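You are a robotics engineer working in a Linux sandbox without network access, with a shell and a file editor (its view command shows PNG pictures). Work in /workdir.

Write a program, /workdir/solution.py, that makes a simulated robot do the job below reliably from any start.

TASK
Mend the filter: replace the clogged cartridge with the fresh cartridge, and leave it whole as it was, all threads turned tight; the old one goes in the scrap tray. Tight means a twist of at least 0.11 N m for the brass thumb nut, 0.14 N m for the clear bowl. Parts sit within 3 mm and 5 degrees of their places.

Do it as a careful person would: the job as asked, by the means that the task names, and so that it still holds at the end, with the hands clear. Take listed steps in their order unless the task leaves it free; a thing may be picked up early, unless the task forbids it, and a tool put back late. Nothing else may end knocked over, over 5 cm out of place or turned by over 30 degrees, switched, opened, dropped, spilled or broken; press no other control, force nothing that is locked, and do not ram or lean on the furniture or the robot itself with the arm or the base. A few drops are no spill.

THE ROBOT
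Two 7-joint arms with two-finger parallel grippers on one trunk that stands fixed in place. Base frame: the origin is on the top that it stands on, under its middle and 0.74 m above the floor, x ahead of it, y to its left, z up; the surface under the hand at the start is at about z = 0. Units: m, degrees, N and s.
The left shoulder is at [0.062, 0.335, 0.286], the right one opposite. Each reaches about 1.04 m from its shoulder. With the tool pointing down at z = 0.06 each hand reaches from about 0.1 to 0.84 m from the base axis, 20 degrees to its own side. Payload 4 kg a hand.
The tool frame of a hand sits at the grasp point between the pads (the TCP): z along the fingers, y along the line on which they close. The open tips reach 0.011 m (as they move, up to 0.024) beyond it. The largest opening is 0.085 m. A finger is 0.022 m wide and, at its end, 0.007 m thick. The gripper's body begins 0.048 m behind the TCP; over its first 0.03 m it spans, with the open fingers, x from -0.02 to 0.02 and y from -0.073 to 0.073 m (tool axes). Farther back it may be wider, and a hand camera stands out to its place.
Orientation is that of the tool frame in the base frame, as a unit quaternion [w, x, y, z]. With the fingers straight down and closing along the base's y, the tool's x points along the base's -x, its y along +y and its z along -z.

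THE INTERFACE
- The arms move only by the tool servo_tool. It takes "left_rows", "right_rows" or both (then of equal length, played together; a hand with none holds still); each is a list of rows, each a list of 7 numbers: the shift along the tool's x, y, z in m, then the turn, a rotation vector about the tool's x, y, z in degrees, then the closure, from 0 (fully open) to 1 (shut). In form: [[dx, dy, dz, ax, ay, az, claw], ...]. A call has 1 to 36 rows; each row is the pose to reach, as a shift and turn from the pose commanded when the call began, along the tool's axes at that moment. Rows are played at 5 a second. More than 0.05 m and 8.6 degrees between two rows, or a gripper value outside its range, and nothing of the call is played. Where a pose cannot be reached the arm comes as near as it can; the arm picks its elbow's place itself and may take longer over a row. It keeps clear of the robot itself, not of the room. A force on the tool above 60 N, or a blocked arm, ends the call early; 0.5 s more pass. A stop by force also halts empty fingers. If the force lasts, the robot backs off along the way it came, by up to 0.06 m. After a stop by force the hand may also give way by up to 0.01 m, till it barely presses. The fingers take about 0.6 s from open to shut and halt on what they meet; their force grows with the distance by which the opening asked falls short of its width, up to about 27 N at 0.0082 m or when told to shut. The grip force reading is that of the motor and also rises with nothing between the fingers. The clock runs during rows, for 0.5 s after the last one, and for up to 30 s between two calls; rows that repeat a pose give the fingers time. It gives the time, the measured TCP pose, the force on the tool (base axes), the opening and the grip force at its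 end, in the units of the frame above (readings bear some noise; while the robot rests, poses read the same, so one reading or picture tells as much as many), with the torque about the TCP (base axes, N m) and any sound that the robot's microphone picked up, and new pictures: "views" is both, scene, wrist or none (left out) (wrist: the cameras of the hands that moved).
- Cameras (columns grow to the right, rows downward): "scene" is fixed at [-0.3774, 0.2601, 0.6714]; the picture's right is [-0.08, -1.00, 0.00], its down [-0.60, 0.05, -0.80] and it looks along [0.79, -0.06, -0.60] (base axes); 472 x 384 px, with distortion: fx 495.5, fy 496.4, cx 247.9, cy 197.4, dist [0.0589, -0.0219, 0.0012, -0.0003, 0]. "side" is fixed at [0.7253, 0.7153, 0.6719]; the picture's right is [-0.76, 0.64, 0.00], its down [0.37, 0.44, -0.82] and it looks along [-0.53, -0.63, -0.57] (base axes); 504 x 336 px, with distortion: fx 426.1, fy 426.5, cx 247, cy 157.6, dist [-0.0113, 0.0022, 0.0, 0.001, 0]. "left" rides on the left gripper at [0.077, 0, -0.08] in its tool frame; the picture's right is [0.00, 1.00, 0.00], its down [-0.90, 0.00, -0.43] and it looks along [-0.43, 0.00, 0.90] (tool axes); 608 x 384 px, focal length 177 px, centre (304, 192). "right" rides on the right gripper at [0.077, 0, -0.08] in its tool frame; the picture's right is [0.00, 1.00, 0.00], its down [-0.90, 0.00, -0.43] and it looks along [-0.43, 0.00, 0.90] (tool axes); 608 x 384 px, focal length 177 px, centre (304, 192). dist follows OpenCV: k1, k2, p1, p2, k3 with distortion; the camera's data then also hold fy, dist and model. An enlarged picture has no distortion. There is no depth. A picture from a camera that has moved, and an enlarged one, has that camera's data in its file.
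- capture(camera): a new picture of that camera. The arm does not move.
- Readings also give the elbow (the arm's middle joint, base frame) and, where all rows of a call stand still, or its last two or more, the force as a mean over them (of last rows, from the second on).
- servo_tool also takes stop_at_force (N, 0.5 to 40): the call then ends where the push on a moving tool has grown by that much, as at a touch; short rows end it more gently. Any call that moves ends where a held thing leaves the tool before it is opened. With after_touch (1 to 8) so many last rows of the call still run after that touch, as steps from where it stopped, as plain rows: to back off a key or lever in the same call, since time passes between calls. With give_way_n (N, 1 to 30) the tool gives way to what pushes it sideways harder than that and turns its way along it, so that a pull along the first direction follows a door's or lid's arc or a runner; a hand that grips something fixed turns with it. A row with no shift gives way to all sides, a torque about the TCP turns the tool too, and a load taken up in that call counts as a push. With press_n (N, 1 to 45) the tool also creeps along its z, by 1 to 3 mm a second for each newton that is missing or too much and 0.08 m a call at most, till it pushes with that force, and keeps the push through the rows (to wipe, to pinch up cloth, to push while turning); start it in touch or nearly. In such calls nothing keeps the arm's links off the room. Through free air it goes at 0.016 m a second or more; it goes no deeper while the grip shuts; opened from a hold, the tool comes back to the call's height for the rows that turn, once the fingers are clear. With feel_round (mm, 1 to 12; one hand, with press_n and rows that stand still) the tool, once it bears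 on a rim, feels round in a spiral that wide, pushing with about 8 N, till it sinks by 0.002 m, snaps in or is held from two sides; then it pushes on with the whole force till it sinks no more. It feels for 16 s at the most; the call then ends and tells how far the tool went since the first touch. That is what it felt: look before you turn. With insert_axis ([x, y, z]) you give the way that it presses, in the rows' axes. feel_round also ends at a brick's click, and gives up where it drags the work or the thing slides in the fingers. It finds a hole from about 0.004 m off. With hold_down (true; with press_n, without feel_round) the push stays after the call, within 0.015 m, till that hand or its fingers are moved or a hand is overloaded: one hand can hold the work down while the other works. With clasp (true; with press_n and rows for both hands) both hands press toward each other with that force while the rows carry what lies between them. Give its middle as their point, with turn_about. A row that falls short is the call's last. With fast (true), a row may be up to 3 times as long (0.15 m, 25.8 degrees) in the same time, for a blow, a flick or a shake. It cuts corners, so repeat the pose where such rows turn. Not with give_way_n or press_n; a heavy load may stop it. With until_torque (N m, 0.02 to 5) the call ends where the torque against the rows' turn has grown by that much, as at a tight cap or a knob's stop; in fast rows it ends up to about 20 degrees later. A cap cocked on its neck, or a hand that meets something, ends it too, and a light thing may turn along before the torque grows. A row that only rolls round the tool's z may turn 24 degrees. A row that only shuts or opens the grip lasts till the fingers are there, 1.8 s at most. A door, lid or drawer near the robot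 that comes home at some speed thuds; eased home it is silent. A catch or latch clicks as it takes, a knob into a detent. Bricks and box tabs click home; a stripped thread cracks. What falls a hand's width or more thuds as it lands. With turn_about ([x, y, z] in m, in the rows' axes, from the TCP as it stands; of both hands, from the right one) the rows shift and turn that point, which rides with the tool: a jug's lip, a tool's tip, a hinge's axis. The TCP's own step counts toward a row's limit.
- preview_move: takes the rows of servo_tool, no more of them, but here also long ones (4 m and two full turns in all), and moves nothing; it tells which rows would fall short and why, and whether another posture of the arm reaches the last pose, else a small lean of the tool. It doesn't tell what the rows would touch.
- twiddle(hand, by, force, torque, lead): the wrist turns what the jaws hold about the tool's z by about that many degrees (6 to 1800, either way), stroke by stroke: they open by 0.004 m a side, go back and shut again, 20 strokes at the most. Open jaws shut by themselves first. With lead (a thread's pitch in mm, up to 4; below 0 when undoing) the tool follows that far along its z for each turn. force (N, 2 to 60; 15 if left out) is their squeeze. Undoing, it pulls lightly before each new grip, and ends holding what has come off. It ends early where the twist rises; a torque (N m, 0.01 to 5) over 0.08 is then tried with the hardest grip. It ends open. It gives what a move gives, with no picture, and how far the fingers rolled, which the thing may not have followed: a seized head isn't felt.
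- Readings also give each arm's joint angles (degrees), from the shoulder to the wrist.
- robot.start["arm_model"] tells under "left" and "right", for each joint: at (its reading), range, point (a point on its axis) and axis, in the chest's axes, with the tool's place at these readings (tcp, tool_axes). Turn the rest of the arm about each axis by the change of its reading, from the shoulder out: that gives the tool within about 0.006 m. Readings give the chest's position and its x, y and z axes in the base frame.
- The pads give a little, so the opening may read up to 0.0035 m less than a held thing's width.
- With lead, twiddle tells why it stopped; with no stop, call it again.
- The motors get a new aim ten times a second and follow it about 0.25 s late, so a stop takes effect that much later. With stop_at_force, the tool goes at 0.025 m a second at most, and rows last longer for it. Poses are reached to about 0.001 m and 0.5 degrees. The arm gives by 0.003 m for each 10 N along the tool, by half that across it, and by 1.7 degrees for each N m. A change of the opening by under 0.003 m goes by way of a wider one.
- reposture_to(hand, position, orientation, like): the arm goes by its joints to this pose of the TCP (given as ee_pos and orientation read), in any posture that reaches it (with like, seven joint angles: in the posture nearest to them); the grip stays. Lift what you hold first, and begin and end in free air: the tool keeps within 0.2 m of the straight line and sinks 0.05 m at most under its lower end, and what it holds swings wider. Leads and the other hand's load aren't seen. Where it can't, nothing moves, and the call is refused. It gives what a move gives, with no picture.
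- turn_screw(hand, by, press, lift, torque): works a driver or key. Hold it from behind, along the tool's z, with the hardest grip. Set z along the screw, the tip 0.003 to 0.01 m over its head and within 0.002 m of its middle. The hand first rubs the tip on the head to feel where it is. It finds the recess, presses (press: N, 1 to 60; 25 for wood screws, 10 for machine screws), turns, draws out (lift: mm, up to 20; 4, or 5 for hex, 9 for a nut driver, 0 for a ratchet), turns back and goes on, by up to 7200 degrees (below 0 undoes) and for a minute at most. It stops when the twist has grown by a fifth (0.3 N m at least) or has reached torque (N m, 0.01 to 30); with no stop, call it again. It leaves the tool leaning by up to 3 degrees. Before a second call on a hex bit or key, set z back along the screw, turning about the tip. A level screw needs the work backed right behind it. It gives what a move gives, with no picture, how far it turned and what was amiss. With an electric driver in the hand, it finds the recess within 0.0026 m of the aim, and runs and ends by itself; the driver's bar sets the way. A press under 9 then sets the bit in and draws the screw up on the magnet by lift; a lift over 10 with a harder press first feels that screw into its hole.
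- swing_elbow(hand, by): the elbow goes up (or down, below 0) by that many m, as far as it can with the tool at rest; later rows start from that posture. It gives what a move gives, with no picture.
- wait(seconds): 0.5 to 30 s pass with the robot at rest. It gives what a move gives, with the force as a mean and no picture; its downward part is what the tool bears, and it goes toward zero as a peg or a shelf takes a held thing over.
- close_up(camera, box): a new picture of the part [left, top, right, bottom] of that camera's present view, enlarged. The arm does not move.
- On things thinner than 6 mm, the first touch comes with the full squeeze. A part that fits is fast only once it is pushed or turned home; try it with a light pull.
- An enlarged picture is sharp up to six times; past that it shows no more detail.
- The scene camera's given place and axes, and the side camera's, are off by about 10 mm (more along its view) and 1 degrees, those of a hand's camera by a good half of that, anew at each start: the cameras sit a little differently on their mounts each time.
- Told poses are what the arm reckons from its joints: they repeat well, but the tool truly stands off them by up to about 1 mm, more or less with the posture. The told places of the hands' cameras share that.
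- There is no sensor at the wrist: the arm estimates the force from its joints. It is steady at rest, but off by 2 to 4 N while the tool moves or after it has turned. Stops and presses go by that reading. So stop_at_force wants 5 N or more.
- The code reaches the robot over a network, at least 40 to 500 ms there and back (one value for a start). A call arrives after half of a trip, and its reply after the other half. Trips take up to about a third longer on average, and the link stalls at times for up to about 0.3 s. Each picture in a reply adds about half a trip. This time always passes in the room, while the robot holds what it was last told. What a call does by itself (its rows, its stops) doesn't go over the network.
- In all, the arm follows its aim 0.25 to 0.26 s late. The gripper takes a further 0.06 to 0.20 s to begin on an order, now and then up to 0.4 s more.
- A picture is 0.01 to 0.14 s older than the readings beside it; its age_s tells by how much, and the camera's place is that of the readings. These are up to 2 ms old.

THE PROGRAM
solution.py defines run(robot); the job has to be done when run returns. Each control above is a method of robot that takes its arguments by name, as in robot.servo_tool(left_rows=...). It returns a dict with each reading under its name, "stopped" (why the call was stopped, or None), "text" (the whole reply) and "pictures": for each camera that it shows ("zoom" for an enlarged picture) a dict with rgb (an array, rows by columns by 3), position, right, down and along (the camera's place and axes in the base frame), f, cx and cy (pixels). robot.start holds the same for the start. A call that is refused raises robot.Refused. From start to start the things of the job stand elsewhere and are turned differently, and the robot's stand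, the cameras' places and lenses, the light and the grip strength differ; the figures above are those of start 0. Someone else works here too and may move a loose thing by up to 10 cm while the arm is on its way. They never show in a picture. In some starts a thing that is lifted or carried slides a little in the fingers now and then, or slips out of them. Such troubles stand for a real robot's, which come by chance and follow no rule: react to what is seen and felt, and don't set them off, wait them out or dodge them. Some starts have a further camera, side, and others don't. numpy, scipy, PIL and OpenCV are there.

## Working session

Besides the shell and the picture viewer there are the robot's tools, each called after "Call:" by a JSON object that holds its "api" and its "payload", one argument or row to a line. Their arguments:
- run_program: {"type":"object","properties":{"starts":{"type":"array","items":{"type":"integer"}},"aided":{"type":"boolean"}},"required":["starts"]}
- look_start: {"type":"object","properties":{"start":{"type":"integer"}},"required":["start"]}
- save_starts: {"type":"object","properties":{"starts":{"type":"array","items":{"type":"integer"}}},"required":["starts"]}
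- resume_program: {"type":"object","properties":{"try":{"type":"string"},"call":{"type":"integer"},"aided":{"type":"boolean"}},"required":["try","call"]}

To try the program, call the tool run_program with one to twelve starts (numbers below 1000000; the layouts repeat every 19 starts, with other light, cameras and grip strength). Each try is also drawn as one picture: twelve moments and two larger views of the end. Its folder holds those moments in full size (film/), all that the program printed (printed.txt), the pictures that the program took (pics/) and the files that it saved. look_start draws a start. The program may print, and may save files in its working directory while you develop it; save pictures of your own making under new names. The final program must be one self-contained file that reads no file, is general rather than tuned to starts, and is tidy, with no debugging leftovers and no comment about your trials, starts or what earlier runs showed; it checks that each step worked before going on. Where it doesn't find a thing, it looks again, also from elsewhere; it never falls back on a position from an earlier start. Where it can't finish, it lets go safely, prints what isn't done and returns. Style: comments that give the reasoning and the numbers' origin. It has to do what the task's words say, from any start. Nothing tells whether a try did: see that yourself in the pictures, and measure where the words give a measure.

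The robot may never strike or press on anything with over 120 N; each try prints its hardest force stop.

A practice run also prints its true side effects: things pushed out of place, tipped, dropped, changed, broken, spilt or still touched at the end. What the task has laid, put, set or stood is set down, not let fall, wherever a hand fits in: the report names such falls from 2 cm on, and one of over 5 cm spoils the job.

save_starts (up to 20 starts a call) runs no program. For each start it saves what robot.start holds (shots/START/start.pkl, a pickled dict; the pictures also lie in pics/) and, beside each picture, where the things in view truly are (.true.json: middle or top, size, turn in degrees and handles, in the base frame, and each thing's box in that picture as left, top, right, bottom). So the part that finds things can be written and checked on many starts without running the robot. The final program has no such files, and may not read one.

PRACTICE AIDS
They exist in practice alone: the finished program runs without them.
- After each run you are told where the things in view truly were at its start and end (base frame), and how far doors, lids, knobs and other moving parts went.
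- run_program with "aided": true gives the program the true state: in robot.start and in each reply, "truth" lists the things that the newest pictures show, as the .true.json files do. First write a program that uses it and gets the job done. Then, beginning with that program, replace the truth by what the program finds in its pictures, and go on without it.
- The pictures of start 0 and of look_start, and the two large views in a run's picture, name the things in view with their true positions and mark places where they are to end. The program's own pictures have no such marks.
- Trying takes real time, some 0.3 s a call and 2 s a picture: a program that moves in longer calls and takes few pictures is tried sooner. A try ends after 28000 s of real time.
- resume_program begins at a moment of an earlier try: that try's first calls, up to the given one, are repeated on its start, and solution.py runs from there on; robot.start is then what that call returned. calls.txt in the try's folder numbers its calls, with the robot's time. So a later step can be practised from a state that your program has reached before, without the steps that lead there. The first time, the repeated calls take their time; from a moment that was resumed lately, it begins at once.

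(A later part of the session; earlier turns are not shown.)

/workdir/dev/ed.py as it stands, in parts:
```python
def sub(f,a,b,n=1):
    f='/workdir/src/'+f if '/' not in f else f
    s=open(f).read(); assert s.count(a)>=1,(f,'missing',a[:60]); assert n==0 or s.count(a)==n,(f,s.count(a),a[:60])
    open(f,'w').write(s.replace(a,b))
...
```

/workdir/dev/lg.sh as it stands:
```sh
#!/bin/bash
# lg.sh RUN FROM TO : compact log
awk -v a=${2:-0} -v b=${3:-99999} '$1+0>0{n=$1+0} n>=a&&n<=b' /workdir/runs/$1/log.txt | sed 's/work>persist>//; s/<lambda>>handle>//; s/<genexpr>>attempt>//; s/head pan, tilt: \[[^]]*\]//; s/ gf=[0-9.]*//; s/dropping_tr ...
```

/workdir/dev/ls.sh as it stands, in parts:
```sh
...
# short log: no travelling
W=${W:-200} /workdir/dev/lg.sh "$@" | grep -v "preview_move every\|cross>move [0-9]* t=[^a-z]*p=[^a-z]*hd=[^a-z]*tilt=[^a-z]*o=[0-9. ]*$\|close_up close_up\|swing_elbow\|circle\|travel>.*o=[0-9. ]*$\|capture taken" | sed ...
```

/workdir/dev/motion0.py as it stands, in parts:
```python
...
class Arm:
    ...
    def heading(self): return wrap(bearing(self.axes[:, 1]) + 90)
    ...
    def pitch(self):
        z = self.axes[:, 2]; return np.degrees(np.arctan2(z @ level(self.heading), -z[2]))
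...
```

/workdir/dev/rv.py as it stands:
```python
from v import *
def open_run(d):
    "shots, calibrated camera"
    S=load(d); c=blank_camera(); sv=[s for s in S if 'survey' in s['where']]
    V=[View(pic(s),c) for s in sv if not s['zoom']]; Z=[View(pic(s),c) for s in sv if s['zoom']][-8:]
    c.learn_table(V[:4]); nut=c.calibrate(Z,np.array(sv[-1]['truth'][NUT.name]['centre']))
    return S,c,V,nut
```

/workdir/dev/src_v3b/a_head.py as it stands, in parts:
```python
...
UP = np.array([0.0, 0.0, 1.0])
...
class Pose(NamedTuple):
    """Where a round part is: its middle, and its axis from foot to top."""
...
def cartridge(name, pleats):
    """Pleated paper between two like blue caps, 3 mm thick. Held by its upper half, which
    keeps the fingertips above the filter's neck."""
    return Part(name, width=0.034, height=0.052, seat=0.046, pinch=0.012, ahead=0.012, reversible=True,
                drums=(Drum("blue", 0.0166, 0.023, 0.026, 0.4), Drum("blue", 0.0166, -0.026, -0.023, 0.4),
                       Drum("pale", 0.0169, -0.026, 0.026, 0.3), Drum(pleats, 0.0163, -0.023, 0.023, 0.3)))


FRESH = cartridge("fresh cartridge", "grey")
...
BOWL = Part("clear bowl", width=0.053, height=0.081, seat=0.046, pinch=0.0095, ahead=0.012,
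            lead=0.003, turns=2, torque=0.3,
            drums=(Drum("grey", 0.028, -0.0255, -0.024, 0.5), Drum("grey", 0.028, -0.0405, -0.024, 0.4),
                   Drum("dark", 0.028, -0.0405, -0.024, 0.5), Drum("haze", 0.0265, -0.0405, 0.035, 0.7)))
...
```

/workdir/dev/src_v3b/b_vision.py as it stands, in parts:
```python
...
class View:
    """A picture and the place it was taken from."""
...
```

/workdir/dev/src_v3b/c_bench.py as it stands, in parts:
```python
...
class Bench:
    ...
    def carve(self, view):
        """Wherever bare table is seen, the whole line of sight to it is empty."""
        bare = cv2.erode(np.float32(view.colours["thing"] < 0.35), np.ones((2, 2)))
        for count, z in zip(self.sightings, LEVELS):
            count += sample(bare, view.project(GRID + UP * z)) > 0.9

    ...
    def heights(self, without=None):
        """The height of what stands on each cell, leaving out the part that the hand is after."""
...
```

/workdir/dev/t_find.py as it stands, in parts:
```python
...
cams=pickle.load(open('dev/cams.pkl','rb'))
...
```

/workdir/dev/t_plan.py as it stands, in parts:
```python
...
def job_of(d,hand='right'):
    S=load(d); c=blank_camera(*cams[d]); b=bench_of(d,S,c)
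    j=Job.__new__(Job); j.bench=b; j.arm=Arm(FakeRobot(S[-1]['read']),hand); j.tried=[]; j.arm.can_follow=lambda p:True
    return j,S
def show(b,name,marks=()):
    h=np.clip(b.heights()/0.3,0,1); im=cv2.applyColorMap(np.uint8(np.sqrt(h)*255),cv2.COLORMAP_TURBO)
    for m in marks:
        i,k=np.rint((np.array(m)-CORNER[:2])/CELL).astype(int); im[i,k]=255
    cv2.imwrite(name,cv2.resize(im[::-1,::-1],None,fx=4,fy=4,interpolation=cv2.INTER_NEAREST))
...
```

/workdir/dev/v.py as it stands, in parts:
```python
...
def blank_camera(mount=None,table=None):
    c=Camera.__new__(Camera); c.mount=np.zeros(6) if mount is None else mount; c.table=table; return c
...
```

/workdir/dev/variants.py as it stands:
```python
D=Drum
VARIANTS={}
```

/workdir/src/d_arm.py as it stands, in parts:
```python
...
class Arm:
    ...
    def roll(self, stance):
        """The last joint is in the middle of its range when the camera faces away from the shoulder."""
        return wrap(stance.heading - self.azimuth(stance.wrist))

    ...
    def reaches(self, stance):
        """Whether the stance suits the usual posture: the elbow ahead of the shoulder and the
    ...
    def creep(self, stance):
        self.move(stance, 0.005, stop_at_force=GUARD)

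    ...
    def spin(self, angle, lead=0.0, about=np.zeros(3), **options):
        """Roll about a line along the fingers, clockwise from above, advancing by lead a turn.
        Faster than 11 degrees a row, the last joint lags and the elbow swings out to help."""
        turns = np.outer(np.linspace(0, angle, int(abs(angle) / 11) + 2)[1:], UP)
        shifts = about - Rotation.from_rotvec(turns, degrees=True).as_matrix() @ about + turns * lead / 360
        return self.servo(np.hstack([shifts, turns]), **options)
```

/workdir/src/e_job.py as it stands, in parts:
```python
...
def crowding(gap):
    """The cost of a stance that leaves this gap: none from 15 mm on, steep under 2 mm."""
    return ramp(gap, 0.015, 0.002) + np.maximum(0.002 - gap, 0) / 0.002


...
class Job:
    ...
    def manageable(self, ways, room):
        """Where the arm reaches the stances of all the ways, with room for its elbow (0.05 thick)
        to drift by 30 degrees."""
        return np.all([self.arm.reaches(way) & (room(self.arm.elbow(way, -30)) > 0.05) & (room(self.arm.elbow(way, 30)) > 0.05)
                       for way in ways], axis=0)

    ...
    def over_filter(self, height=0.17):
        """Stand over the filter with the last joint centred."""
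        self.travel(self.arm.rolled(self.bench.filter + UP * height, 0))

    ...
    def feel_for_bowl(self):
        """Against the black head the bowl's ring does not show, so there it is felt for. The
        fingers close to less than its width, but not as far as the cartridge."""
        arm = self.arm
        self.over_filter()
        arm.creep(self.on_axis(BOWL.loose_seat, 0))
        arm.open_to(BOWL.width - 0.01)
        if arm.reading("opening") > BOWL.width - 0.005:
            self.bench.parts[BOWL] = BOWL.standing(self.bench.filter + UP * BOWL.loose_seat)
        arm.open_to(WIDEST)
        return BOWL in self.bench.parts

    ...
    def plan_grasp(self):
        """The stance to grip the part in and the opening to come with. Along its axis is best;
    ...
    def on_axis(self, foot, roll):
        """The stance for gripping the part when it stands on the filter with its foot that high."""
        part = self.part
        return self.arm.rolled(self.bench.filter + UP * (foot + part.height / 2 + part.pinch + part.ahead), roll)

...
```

View /workdir/runs/022_start61/film.png

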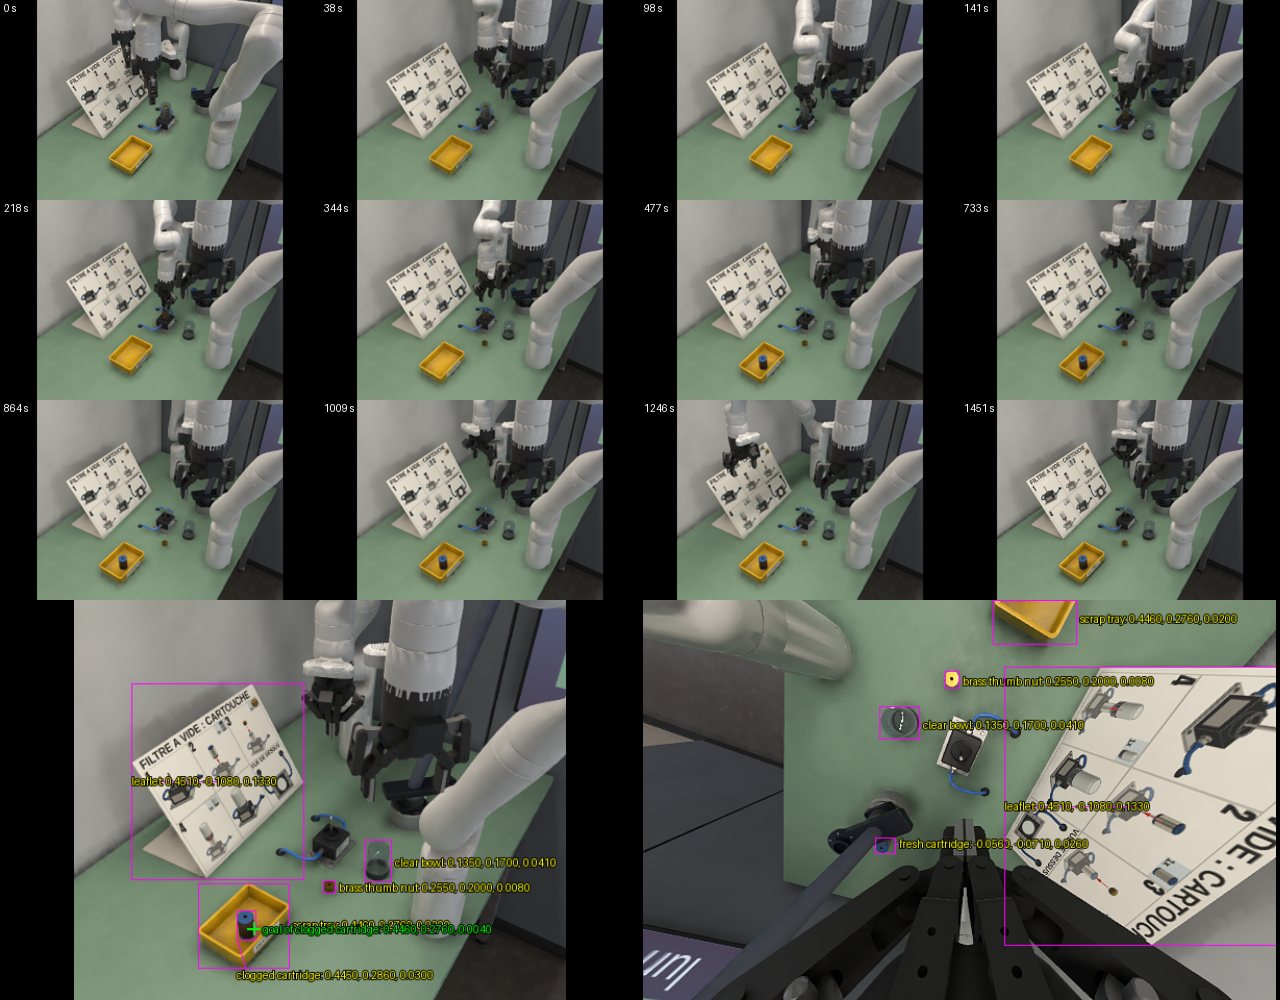

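```bash
cd /workdir; n=$(grep -B30 -m1 "cannot get" runs/022_start61/log.txt | grep '^[0-9]' | tail -1 | cut -d' ' -f1); echo $n; Q=1 W=420 dev/lg.sh 022_start61 $((n-30)) $((n+1)) | grep -v "FIT" | sed 's/row [0-9][0-9 ]* (row/(row/' | tail -34; cat dev/t_plan.py
```

```text
307
277 attempt>find><genexpr>>inspect>circle>choose>can_follow preview_move right hand would fall short: (row 4: the arm would meet the robot's body; short by 0.004 m and 0.0 degrees; another posture of the arm reaches the last pose)
278 attempt>find><genexpr>>inspect>circle>choose>can_follow preview_move right hand would fall short: (row 4: the arm would meet the robot's body; short by 0.006 m and 1.0 degrees; another posture of the arm reaches the last pose)
279 attempt>find><genexpr>>inspect>circle>choose>can_follow preview_move every row is in reach
280 attempt>find><genexpr>>inspect>circle>travel>cross>move 5 t=447.6 p=[-0.0393 0.0566 0.3402] hd=100 tilt=0.3 F=[1.1 1.0 -1.4] o=0.0853 q=[84 14 -27 86 6 82 -11] 
281 attempt>find><genexpr>>inspect>circle>travel>cross>move 5 t=449.3 p=[-0.0771 0.0837 0.3406] hd=139 tilt=0.1 F=[-1.0 -0.6 -1.1] o=0.0853 q=[85 20 -35 79 12 84 20] 
282 attempt>find><genexpr>>inspect>circle>travel>cross>move 5 t=451.0 p=[-0.1185 0.1093 0.3399] hd=178 tilt=0.3 F=[-0.6 -2.5 -1.7] o=0.0853 q=[87 28 -43 71 19 88 51] 
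283 attempt>find><genexpr>>inspect>circle>travel>cross>raise_elbow swing_elbow {'by': 0.3} t=452.2 p=[-0.1185 0.1092 0.3398] hd=178 tilt=0.4 F=[-1.0 -1.8 -1.0] o=0.0853 q=[92 26 -34 72 14 86 55] right hand out of reach approached as far as the arm can: row 1
284 attempt>find><genexpr>>inspect>circle>travel>cross>move 4 t=453.9 p=[-0.1547 0.1244 0.3399] hd=-150 tilt=0.3 F=[-0.9 -3.3 -3.4] o=0.0853 q=[94 32 -40 64 20 90 80] 
285 attempt>find><genexpr>>inspect>circle>travel>cross>raise_elbow swing_elbow {'by': 0.3} t=455.1 p=[-0.1547 0.1245 0.3402] hd=-150 tilt=0.2 F=[-1.6 -2.2 -3.0] o=0.0853 q=[98 30 -32 65 15 89 83] right hand out of reach approached as far as the arm can: row 1
286 attempt>find><genexpr>>inspect>circle>picture capture taken
287 attempt>find><genexpr>>inspect>close_up close_up 
288 attempt>find><genexpr>>inspect>circle>choose>can_follow preview_move right hand would fall short: (row 15: the arm would meet the robot's body; short by 0.005 m and 1.0 degrees; another posture of the arm reaches the last pose)
289 attempt>find><genexpr>>inspect>circle>choose>can_follow preview_move right hand would fall short: (row 13: the arm would meet the robot's body; short by 0.004 m and 0.0 degrees; no clear posture reaches the last pose from here; it does with the tool turned by [-13.0 -8.0 0.0] degrees about the base axes)
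290 attempt>find><genexpr>>inspect>circle>choose>can_follow preview_move right hand would fall short: (row 15: the arm would meet the robot's body; short by 0.005 m and 2.0 degrees; another posture of the arm reaches the last pose)
291 attempt>find><genexpr>>inspect>circle>choose>can_follow preview_move every row is in reach
292 attempt>find><genexpr>>inspect>circle>travel>cross>move 6 t=458.8 p=[-0.1017 0.1186 0.3407] hd=162 tilt=0.1 F=[-0.5 -1.3 -3.0] o=0.0853 q=[96 25 -23 71 9 86 45] 
293 attempt>find><genexpr>>inspect>circle>travel>cross>move 6 t=460.7 p=[-0.0514 0.1083 0.3396] hd=114 tilt=0.2 F=[-1.9 -1.2 0.1] o=0.0853 q=[95 20 -14 77 5 84 6] 
294 attempt>find><genexpr>>inspect>circle>travel>cross>move 6 t=462.6 p=[-0.0063 0.0899 0.3402] hd=67 tilt=0.2 F=[-1.8 -0.4 -0.4] o=0.0853 q=[97 16 -2 82 0 82 -32] 
295 attempt>find><genexpr>>inspect>circle>travel>cross>move 6 t=464.5 p=[0.0367 0.0695 0.3402] hd=19 tilt=0.0 F=[-2.1 0.4 -0.3] o=0.0853 q=[97 12 5 86 -1 81 -73] 
296 attempt>find><genexpr>>inspect>circle>travel>cross>move 5 t=466.2 p=[0.0674 0.048 0.3404] hd=-21 tilt=0.3 F=[-1.8 0.8 -0.2] o=0.0853 q=[97 9 10 90 -1 81 -108] 
297 attempt>find><genexpr>>inspect>circle>travel>cross>move 5 t=467.8 p=[0.095 0.0252 0.3397] hd=-60 tilt=0.3 F=[-2.9 0.9 -0.4] o=0.0853 q=[96 6 13 94 -2 80 -142] 
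298 attempt>find><genexpr>>inspect>circle>picture capture taken
299 attempt>find><genexpr>>inspect>close_up close_up 
300 attempt>pick_up>plan_grasp>choose>can_follow preview_move right hand would fall short: (row 15: the arm would meet the robot's body; short by 0.006 m and 9.0 degrees; another posture of the arm reaches the last pose)
301 attempt>pick_up>plan_grasp>choose>over_filter>travel>cross>move 6 t=476.6 p=[0.1385 0.0486 0.2949] hd=-11 tilt=0.2 F=[-1.5 1.1 1.3] o=0.0853 q=[89 12 14 96 -3 73 -86] 
302 attempt>pick_up>plan_grasp>choose>over_filter>travel>cross>move 5 t=478.3 p=[0.1786 0.0621 0.2573] hd=28 tilt=0.1 F=[-1.1 1.2 0.9] o=0.0853 q=[79 16 8 96 -3 67 -42] 
303 attempt>pick_up>plan_grasp>choose>over_filter>travel>cross>move 6 t=480.3 p=[0.2235 0.0739 0.2198] hd=68 tilt=0.1 F=[-0.9 0.3 -0.1] o=0.0853 q=[70 22 2 96 -1 62 1] 
304 attempt>pick_up>shove>open_to 1 t=481.8 p=[0.2234 0.0738 0.2199] hd=68 tilt=0.1 F=[-0.9 0.4 -0.4] o=0.0 q=[70 22 2 96 -1 62 1] 
305 attempt>pick_up>shove>plan_shove>choose>can_follow preview_move right hand would fall short: (row 20: the arm would meet the robot's body; short by 0.003 m and 2.0 degrees; another posture of the arm reaches the last pose)
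306 attempt>pick_up>shove>plan_shove>choose>can_follow preview_move right hand would fall short: (row 19: the arm would meet the robot's body; short by 0.019 m and 5.0 degrees; another posture of the arm reaches the last pose)
307 attempt>pick_up>shove>plan_shove>choose>over_filter>travel>cross>move 1 t=484.0 p=[0.2231 0.0746 0.2198] hd=68 tilt=0.1 F=[-0.7 0.1 -1.0] o=0.0 q=[70 22 2 96 -1 62 1] 
## put the fresh on the filter: the arm cannot get there
308 attempt>find>open_to 1 t=485.5 p=[0.2233 0.0744 0.2199] hd=68 tilt=0.1 F=[-0.8 0.7 -1.5] o=0.0853 q=[70 22 2 96 -1 62 1] 
from t_find import *
class FakeRobot:
    def __init__(s,start): s.start=start
def job_of(d,hand='right'):
    S=load(d); c=blank_camera(*cams[d]); b=bench_of(d,S,c)
    j=Job.__new__(Job); j.bench=b; j.arm=Arm(FakeRobot(S[-1]['read']),hand); j.tried=[]; j.arm.can_follow=lambda p:True
    return j,S
def show(b,name,marks=()):
    h=np.clip(b.heights()/0.3,0,1); im=cv2.applyColorMap(np.uint8(np.sqrt(h)*255),cv2.COLORMAP_TURBO)
    for m in marks:
        i,k=np.rint((np.array(m)-CORNER[:2])/CELL).astype(int); im[i,k]=255
    cv2.imwrite(name,cv2.resize(im[::-1,::-1],None,fx=4,fy=4,interpolation=cv2.INTER_NEAREST))
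if __name__=='__main__':
    j,S=job_of('runs/017_start26'); j.part=FRESH; j.bench.parts[FRESH]=Pose(np.array([.0316,.2518,.017]),np.array([-.15,.989,0]))
    show(j.bench,'pics/m.png',[(.0316,.2518)])
    def choose(costs,st,en,ex):
        room=j.bench.room(); print(np.isfinite(costs).sum(),j.arm.reaches(st).sum(),j.manageable(st,room).sum(),j.manageable(en,room).sum())
        for i in np.argsort(costs)[:12]: print(costs[i],st.heading[i],st.pitch[i],j.arm.reaches(st)[i],j.manageable(st,room)[i],j.manageable(en,room)[i],j.arm.roll(st)[i])
        return 0
    j.choose=choose; j.plan_grasp()
```

```bash
cd /workdir; cat dev/mkcache.py dev/t_find.py | head -90; cat dev/t_shove.py
```

```text
from rv import *
import os
f='dev/cams.pkl'; cams=pickle.load(open(f,'rb'))
for pat in sys.argv[1:]:
    for d in sorted(glob.glob(f'runs/{pat}_*')):
        if d not in cams: S,c,_,_=open_run(d); cams[d]=c.mount,c.table
pickle.dump(cams,open(f,'wb'))
from rv import *
import re,os
from dataclasses import replace
from multiprocessing import Pool
cv2.setNumThreads(1)
exec(open('dev/variants.py').read())
cams=pickle.load(open('dev/cams.pkl','rb'))
def bench_of(d,S,c):
    sv=[s for s in S if 'survey' in s['where']]; V=[View(pic(s),c) for s in sv if not s['zoom']]
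    sd=1 if sv[-1]['hand']=='left' else -1; b=Bench(np.array([.06,.33*sd,0]),np.array([.06,-.33*sd,0])); b.filter=np.array(sv[-1]['truth'][NUT.name]['centre'])*FLAT; b.tray=find_tray(V[:4])
    f='/tmp/sight_'+d[5:]+'.npz'
    if os.path.exists(f): b.sightings=np.load(f)['s']
    else:
        for v in V: b.carve(v)
        np.savez_compressed(f,s=b.sightings)
    return b
def one(d):
    L=open(d+'/log.txt').read(); out=[]
    if 'find>picture' not in L: return ''
    S=load(d); c=blank_camera(*cams[d]); I=[s for s in S if s['where'].endswith('find>picture')]; b=None
    for i in range(0,min(len(I)-2,15),3):
        g=I[i:i+3]; m=re.search(r'\n%d .*? FIT inspect (.*?) -?\d\.\d\d at'%g[2]['n'],L.replace('FIT locate','FIT inspect'),re.S)
        if not m or sys.argv[1] not in m[1]: continue
        P=PARTS[m[1]]; b=b or bench_of(d,S,c); V=[View(pic(s),c) for s in g]; T=g[2]['truth'][P.name]; fl=b.floors(V)
        o=f"{d[5:]:12s} {g[0]['n']:3d} {P.name[:5]} z {T['centre'][2]:.3f} t{T['tilt']:3} |"
        for Q in VARIANTS.get(P.name,[P])[:2]:
            o+=' '.join(f"{sc:.2f}/{1000*length(p.middle-T['centre']):<3.0f}" for f,n in zip(fl,(3,1,1)) for sc,p in guesses(Q,V,f,n))+' |'
        out.append(o+'\n')
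    return ''.join(out)
if __name__=='__main__':
    with Pool(2) as p: print(''.join(p.map(one,[d for pat in sys.argv[2:] for d in sorted(glob.glob(f'runs/{pat}*'))],1)))
from t_plan import *
def go(a):
    d,P,m,ax=a; n=int(d.split('start')[1])%19
    j,S=job_of(d,'left' if n in(9,17) else 'right'); j.part=P; out=d[5:]; ax=np.array(ax)/length(np.array(ax)); j.bench.heights()
    def choose(costs,st,en,ex):
        nonlocal out
        room=j.bench.room(); c=np.where(j.manageable([st,en],room),costs+(j.arm.roll(st)/200)**2,np.inf); i=c.argmin()
        out+=f' | {c[i]:.1f} h{st.heading[i]:.0f} p{st.pitch[i]:3.0f} n{np.isfinite(c).sum():<4d} way {bearing(ex.place[i]-st.place[i]):.0f}'
        return i
    j.choose=choose; j.bench.parts[P]=Pose(np.array(m),ax); j.plan_grasp(); j.plan_shove()
    return out
C=[('runs/017_start26',FRESH,[.0316,.2518,.017],[-.15,.99,0]),('runs/019_start40',BOWL,[.393,-.149,.0265],[-.54,.84,0]),('runs/019_start49',BOWL,[.1428,.305,.0265],[-.07,-1,0]),
('runs/019_start52',FRESH,[.028,-.095,.017],[-.95,.31,0]),('runs/019_start55',CLOGGED,[.2348,.2021,.0184],[-.57,.82,0]),('runs/019_start50',NUT,[-.057,-.025,.013],[-.57,.82,0])]
with Pool(2) as p: print('\n'.join(p.map(go,C)))
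```

```bash
cd /workdir; export OMP_NUM_THREADS=1; python3 dev/mkcache.py 022 2>&1 | tail -3; cat > dev/t_post.py <<'EOF'
from t_plan import *
j,S=job_of('runs/022_start61'); j.part=FRESH; m=np.array([-.056,-.071,.026])
c=blank_camera(*cams['runs/022_start61'])
j.bench.heights()
W=[s for s in S if 'circle' in s['where'] and not s['zoom'] and s['n']<300]
for s in W: j.bench.carve(View(pic(s),c))
j.bench.parts[FRESH]=Pose(m,UP)
show(j.bench,'pics/m.png',[m[:2]])
im=cv2.imread('pics/m.png'); cv2.imwrite('pics/m.png',im[400:,200:1000])
cv2.imwrite('pics/w.png',np.vstack([np.hstack([pic(s)['rgb'][...,::-1] for s in W[k:k+2]]) for k in (-6+len(W),-4+len(W),-2+len(W))]))
def choose(costs,st,en,*ex):
    room=j.bench.room(); print(np.isfinite(costs).sum(),j.arm.reaches(st).sum(),j.manageable([st],room).sum(),j.manageable([en],room).sum())
    for i in np.argsort(costs)[:25]: print(round(costs[i],2),st.heading[i],st.pitch[i],j.arm.reaches(st)[i],j.arm.reaches(en)[i],j.manageable([st],room)[i],j.manageable([en],room)[i],round(j.arm.roll(st)[i]))
    return 0
j.choose=choose; j.plan_grasp()
EOF
python3 dev/t_post.py
```

```text
368 387 326 333
2.1 260.0 -10 False False False False 138
2.1 230.0 -10 True True False False 105
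2.1 240.0 -10 False False False False 116
2.1 250.0 -10 False False False False 127
2.15 240.0 -15 False False False False 110
2.15 230.0 -15 False True False False 99
2.15 250.0 -15 False False False False 121
2.17 260.0 -5 True True True False 142
2.19 220.0 -15 True True False False 89
2.2 250.0 -20 False False False False 115
2.2 240.0 -20 False False False False 104
2.2 230.0 -20 False True False False 93
2.24 220.0 -20 True True False False 83
2.25 220.0 -25 True True False False 78
2.25 250.0 -25 False False False False 109
2.25 230.0 -25 False True False False 87
2.25 240.0 -25 False False False False 97
2.29 210.0 -25 True True False False 69
2.3 40.0 30 False False False False -107
2.3 70.0 30 False False False False -78
2.3 240.0 -30 False False False False 91
2.3 230.0 -30 False True False False 82
2.3 250.0 -30 False False False False 102
2.3 220.0 -30 True True False False 73
2.34 30.0 30 False False False False -115
```

View /workdir/pics/m.png

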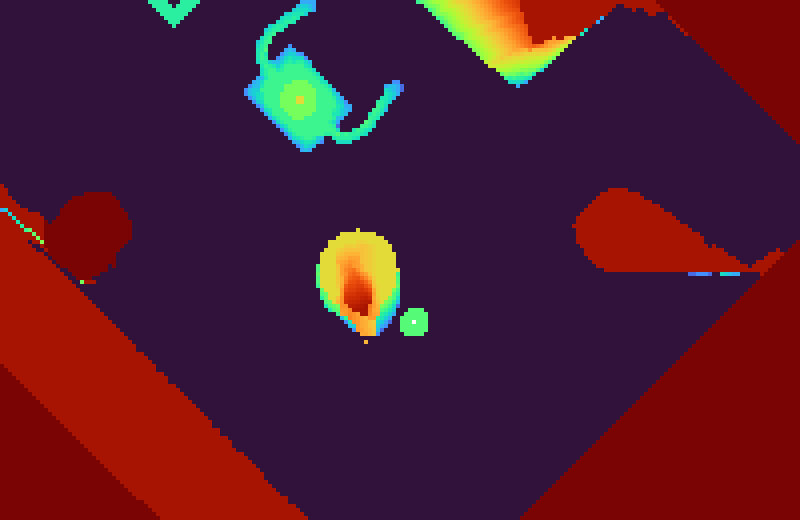

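View /workdir/pics/w.png

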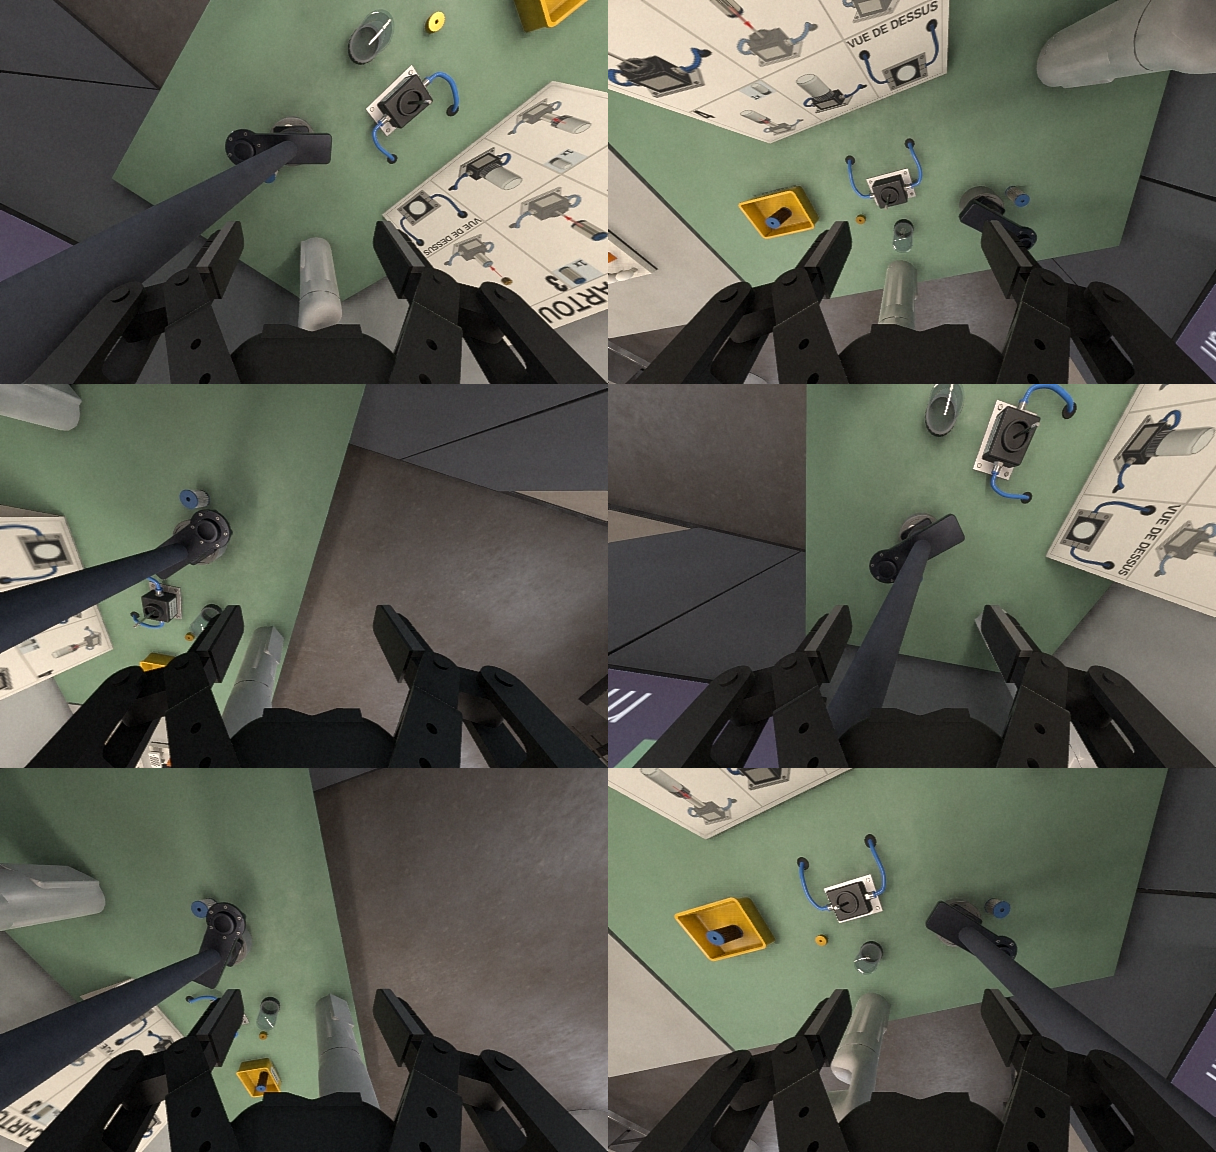

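```bash
cd /workdir; f() { grep -B$3 -A$4 "$2" runs/$1/log.txt | sed 's/work>persist>//; s/<lambda>>handle>//; s/head pan, tilt: \[[^]]*\]//; s/ el=\[[^]]*\]//; s/ q=\[[^]]*\]//; s/, / /g' | cut -c1-300; }; f 022_start40 "did not come to rest" 5 3; echo; f 022_start60 "fell short of" 6 1; echo;  f 022_start69 "nut tight: it slipped" 7 0 | tail -17
```

```text
59 attempt>put_aside>dropping_travel>travel>cross>move 5  t=97.8 p=[0.2654 0.0234 0.1466] hd=134 tilt=0.1 F=[-3.5 0.9 0.9] o=0.0536 gf=22.8 
60 attempt>put_aside>dropping_travel>travel>cross>move 5  t=99.4 p=[0.2871 -0.0228 0.1321] hd=98 tilt=0.1 F=[-2.2 1.0 1.0] o=0.0536 gf=22.7 
61 attempt>put_aside>dropping_travel>travel>cross>move 5  t=101.0 p=[0.2988 -0.0702 0.1275] hd=60 tilt=0.2 F=[-2.6 -1.0 0.4] o=0.0536 gf=22.6 
62 attempt>put_aside>dropping_travel>travel>move 1  t=101.8 p=[0.2993 -0.0708 0.1226] hd=60 tilt=0.4 F=[-2.0 -0.1 0.2] o=0.0536 gf=23.0 
63 attempt>put_aside>touch_down 10 {'stop_at_force': 10} t=104.9 p=[0.3018 -0.0696 0.0798] hd=60 tilt=0.3 F=[1.5 0.0 0.9] o=0.0536 gf=22.7 stopped in row 10 (right hand): TOUCH
## take off the clear bowl: it did not come to rest on the table
64 attempt>get_rid>comes_off>nudge 1  t=105.7 p=[0.3006 -0.0696 0.0849] hd=60 tilt=0.3 F=[0.2 -0.1 -1.3] o=0.0536 gf=22.7 
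65 attempt>get_rid>put_aside>plan_spot>choose>can_follow preview_move  every row is in reach
66 attempt>get_rid>put_aside>dropping_travel>travel>rise>move 4  t=108.0 p=[0.3002 -0.0702 0.1451] hd=60 tilt=0.3 F=[0.1 -0.2 -1.3] o=0.0536 gf=23.2 

58 attempt>put_aside>dropping_travel 4  t=107.9 p=[0.2224 0.0737 0.1472] hd=-157 tilt=0.5 F=[2.0 -0.4 -3.7] o=0.056 gf=0.1 
59 attempt>put_aside>dropping_travel>open_to 1  t=109.8 p=[0.2221 0.0767 0.1568] hd=-157 tilt=0.4 F=[0.6 0.1 14.3] o=0.0 gf=27.8 
## take off the clear bowl: it slipped out of the fingers
60 attempt>find>open_to 1  t=111.8 p=[0.2221 0.0769 0.1569] hd=-157 tilt=0.2 F=[1.6 1.0 -3.4] o=0.0851 gf=0.0 
61 attempt>find>circle>choose>can_follow preview_move  every row is in reach
62 attempt>find>circle>dropping_travel>travel>cross>move 5  t=114.2 p=[0.2482 0.0898 0.198] hd=163 tilt=0.2 F=[1.7 0.4 -1.8] o=0.0851 gf=0.2 
## take off the clear bowl: the arm fell short of its aim
63 attempt>find>open_to 1  t=115.1 p=[0.2483 0.0895 0.1976] hd=163 tilt=0.2 F=[1.6 0.4 -1.4] o=0.0851 gf=0.1 

470 attempt>screw_on>lower_onto_filter>pick_up>confirm>close_up close_up  
   FIT confirm brass thumb nut 0.51 at [0.2154 0.1918 0.013 ] ax [-1.  0.  0.] moved [-0.3  0.2  0. ] ERR [ 0.4 -0.2  0. ] tilt 90
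   FIT confirm brass thumb nut 0.43 at [0.2113 0.1918 0.013 ] ax [ 1. -0.  0.] moved [-4.3  0.2  0. ] ERR [-3.7 -0.2  0. ] tilt 90
471 attempt>screw_on>lower_onto_filter>pick_up 7 {'stop_at_force': 10} t=775.4 p=[0.2052 0.1912 0.0285] hd=-0 tilt=30.0 F=[1.5 0.0 -1.2] o=0.0437 gf=0.1 
472 attempt>screw_on>lower_onto_filter>pick_up>grip>open_to 1  t=777.1 p=[0.2051 0.1918 0.0284] hd=-0 tilt=30.0 F=[0.6 -1.1 -1.7] o=0.0251 gf=30.1 
473 attempt>screw_on>lower_onto_filter>put_aside>plan_spot>choose>lift_off>rise>can_follow preview_move  every row is in reach
474 attempt>screw_on>lower_onto_filter>put_aside>plan_spot>choose>lift_off>rise>move 4  t=780.8 p=[0.2048 0.1917 0.0933] hd=-0 tilt=29.9 F=[-0.4 0.6 -2.1] o=0.0 gf=22.5 
## screw the brass thumb nut tight: it slipped out of the fingers
--
   FIT confirm brass thumb nut 0.51 at [0.2098 0.2043 0.013 ] ax [1.   0.02 0.  ] moved [-4.1 -0.   0. ] ERR [-4.2  0.3  0. ] tilt 90
560 attempt>screw_on>lower_onto_filter>pick_up 6 {'stop_at_force': 10} t=911.2 p=[0.2118 0.2044 0.0292] hd=1 tilt=0.4 F=[0.9 0.1 1.2] o=0.0445 gf=0.1 
561 attempt>screw_on>lower_onto_filter>pick_up>grip>open_to 1  t=912.5 p=[0.2118 0.2045 0.0295] hd=1 tilt=0.4 F=[0.8 0.6 1.1] o=0.0255 gf=31.0 
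562 attempt>screw_on>lower_onto_filter>put_aside>plan_spot>choose>can_follow preview_move  every row is in reach
563 attempt>screw_on>lower_onto_filter>put_aside>dropping_travel>travel>rise>move 4  t=916.8 p=[0.2119 0.2053 0.0945] hd=1 tilt=0.2 F=[-0.1 0.2 -2.7] o=0.0255 gf=30.8 
564 attempt>screw_on>lower_onto_filter>put_aside>dropping_travel>travel>cross>move 5  t=918.5 p=[0.2114 0.2026 0.1011] hd=40 tilt=0.3 F=[0.4 0.0 0.3] o=0.0163 gf=2.7 
565 attempt>screw_on>lower_onto_filter>put_aside>dropping_travel>travel>cross>move 5  t=919.6 p=[0.2115 0.2009 0.1004] hd=43 tilt=0.5 F=[-0.2 0.0 -0.1] o=0.0 gf=24.4 stopped in row 2 (right hand): the held thing left the tool; the commanded pose is now the measured one
## screw the brass thumb nut tight: it slipped out of the fingers
```

```bash
cd /workdir; cat dev/slips.py; python3 dev/slips.py 00 01 02 2>&1 | tail -40
```

```text
import sys,pickle,numpy as np,glob,re
names=['clear bowl','brass thumb nut','clogged cartridge','fresh cartridge']; N=0
for pat in sys.argv[1:]:
  for d in sorted(glob.glob(f'/workdir/runs/{pat}_*')):
    L=open(d+'/log.txt').read().split('\n'); S=None; prev=''; N+=1
    for i,l in enumerate(L):
        if l.startswith('##'):
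            if 'slipped out' in l and 'STRESS drop' not in prev:
                name=[n for n in names if n in l][0]; calls=[x for x in L[:i] if ' p=[' in x]; n=int(calls[-1].split()[0])
                S=S or pickle.load(open(d+'/shots.pkl','rb')); t=[s for s in S if s['n']>n][2]['truth'][name]
                P=[re.search(r' p=(\[.*?\])',c)[1] for c in calls[-2:]]
                print(d[14:],n,name[:7],calls[-1].split()[1].split('handle>')[-1][-40:],P[0],P[1],'->',t['centre'],t['tilt'],re.findall(r'row \d+',calls[-1]))
            prev=l
print(N,'runs')
0 runs
```

```bash
cd /workdir; cat > /tmp/e2.py <<'EOF'
import sys; sys.path.insert(0,'/workdir/dev')
from ed import *
A='d_arm.py'; J='e_job.py'
sub(J,'''        fingers close to less than its width, but not as far as the cartridge."""
        arm = self.arm
        self.over_filter()
        arm.creep(self.on_axis(BOWL.loose_seat, 0))
''','''        fingers close to less than its width, but not as far as the cartridge. A bowl that hangs
        askew lets them pass on two sides only, so each attempt comes from another."""
        arm, roll = self.arm, (0, 90, 45, -45)[self.mishaps % 4]
        self.over_filter(0.19)
        arm.spin(-roll)
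        arm.creep(self.on_axis(BOWL.loose_seat, roll))
''')
sub(J,'''    """The cost of a stance that leaves this gap: none from 15 mm on, steep under 2 mm."""''',
'''    """The cost of a stance that leaves this gap: none from 15 mm (three cells of the map) on,
    1 at 2 mm and steep below. All other costs are weighed against this one."""''')
EOF
python3 /tmp/e2.py; dev/build.sh dev/spy.py
```

```text
1555 solution.py
```

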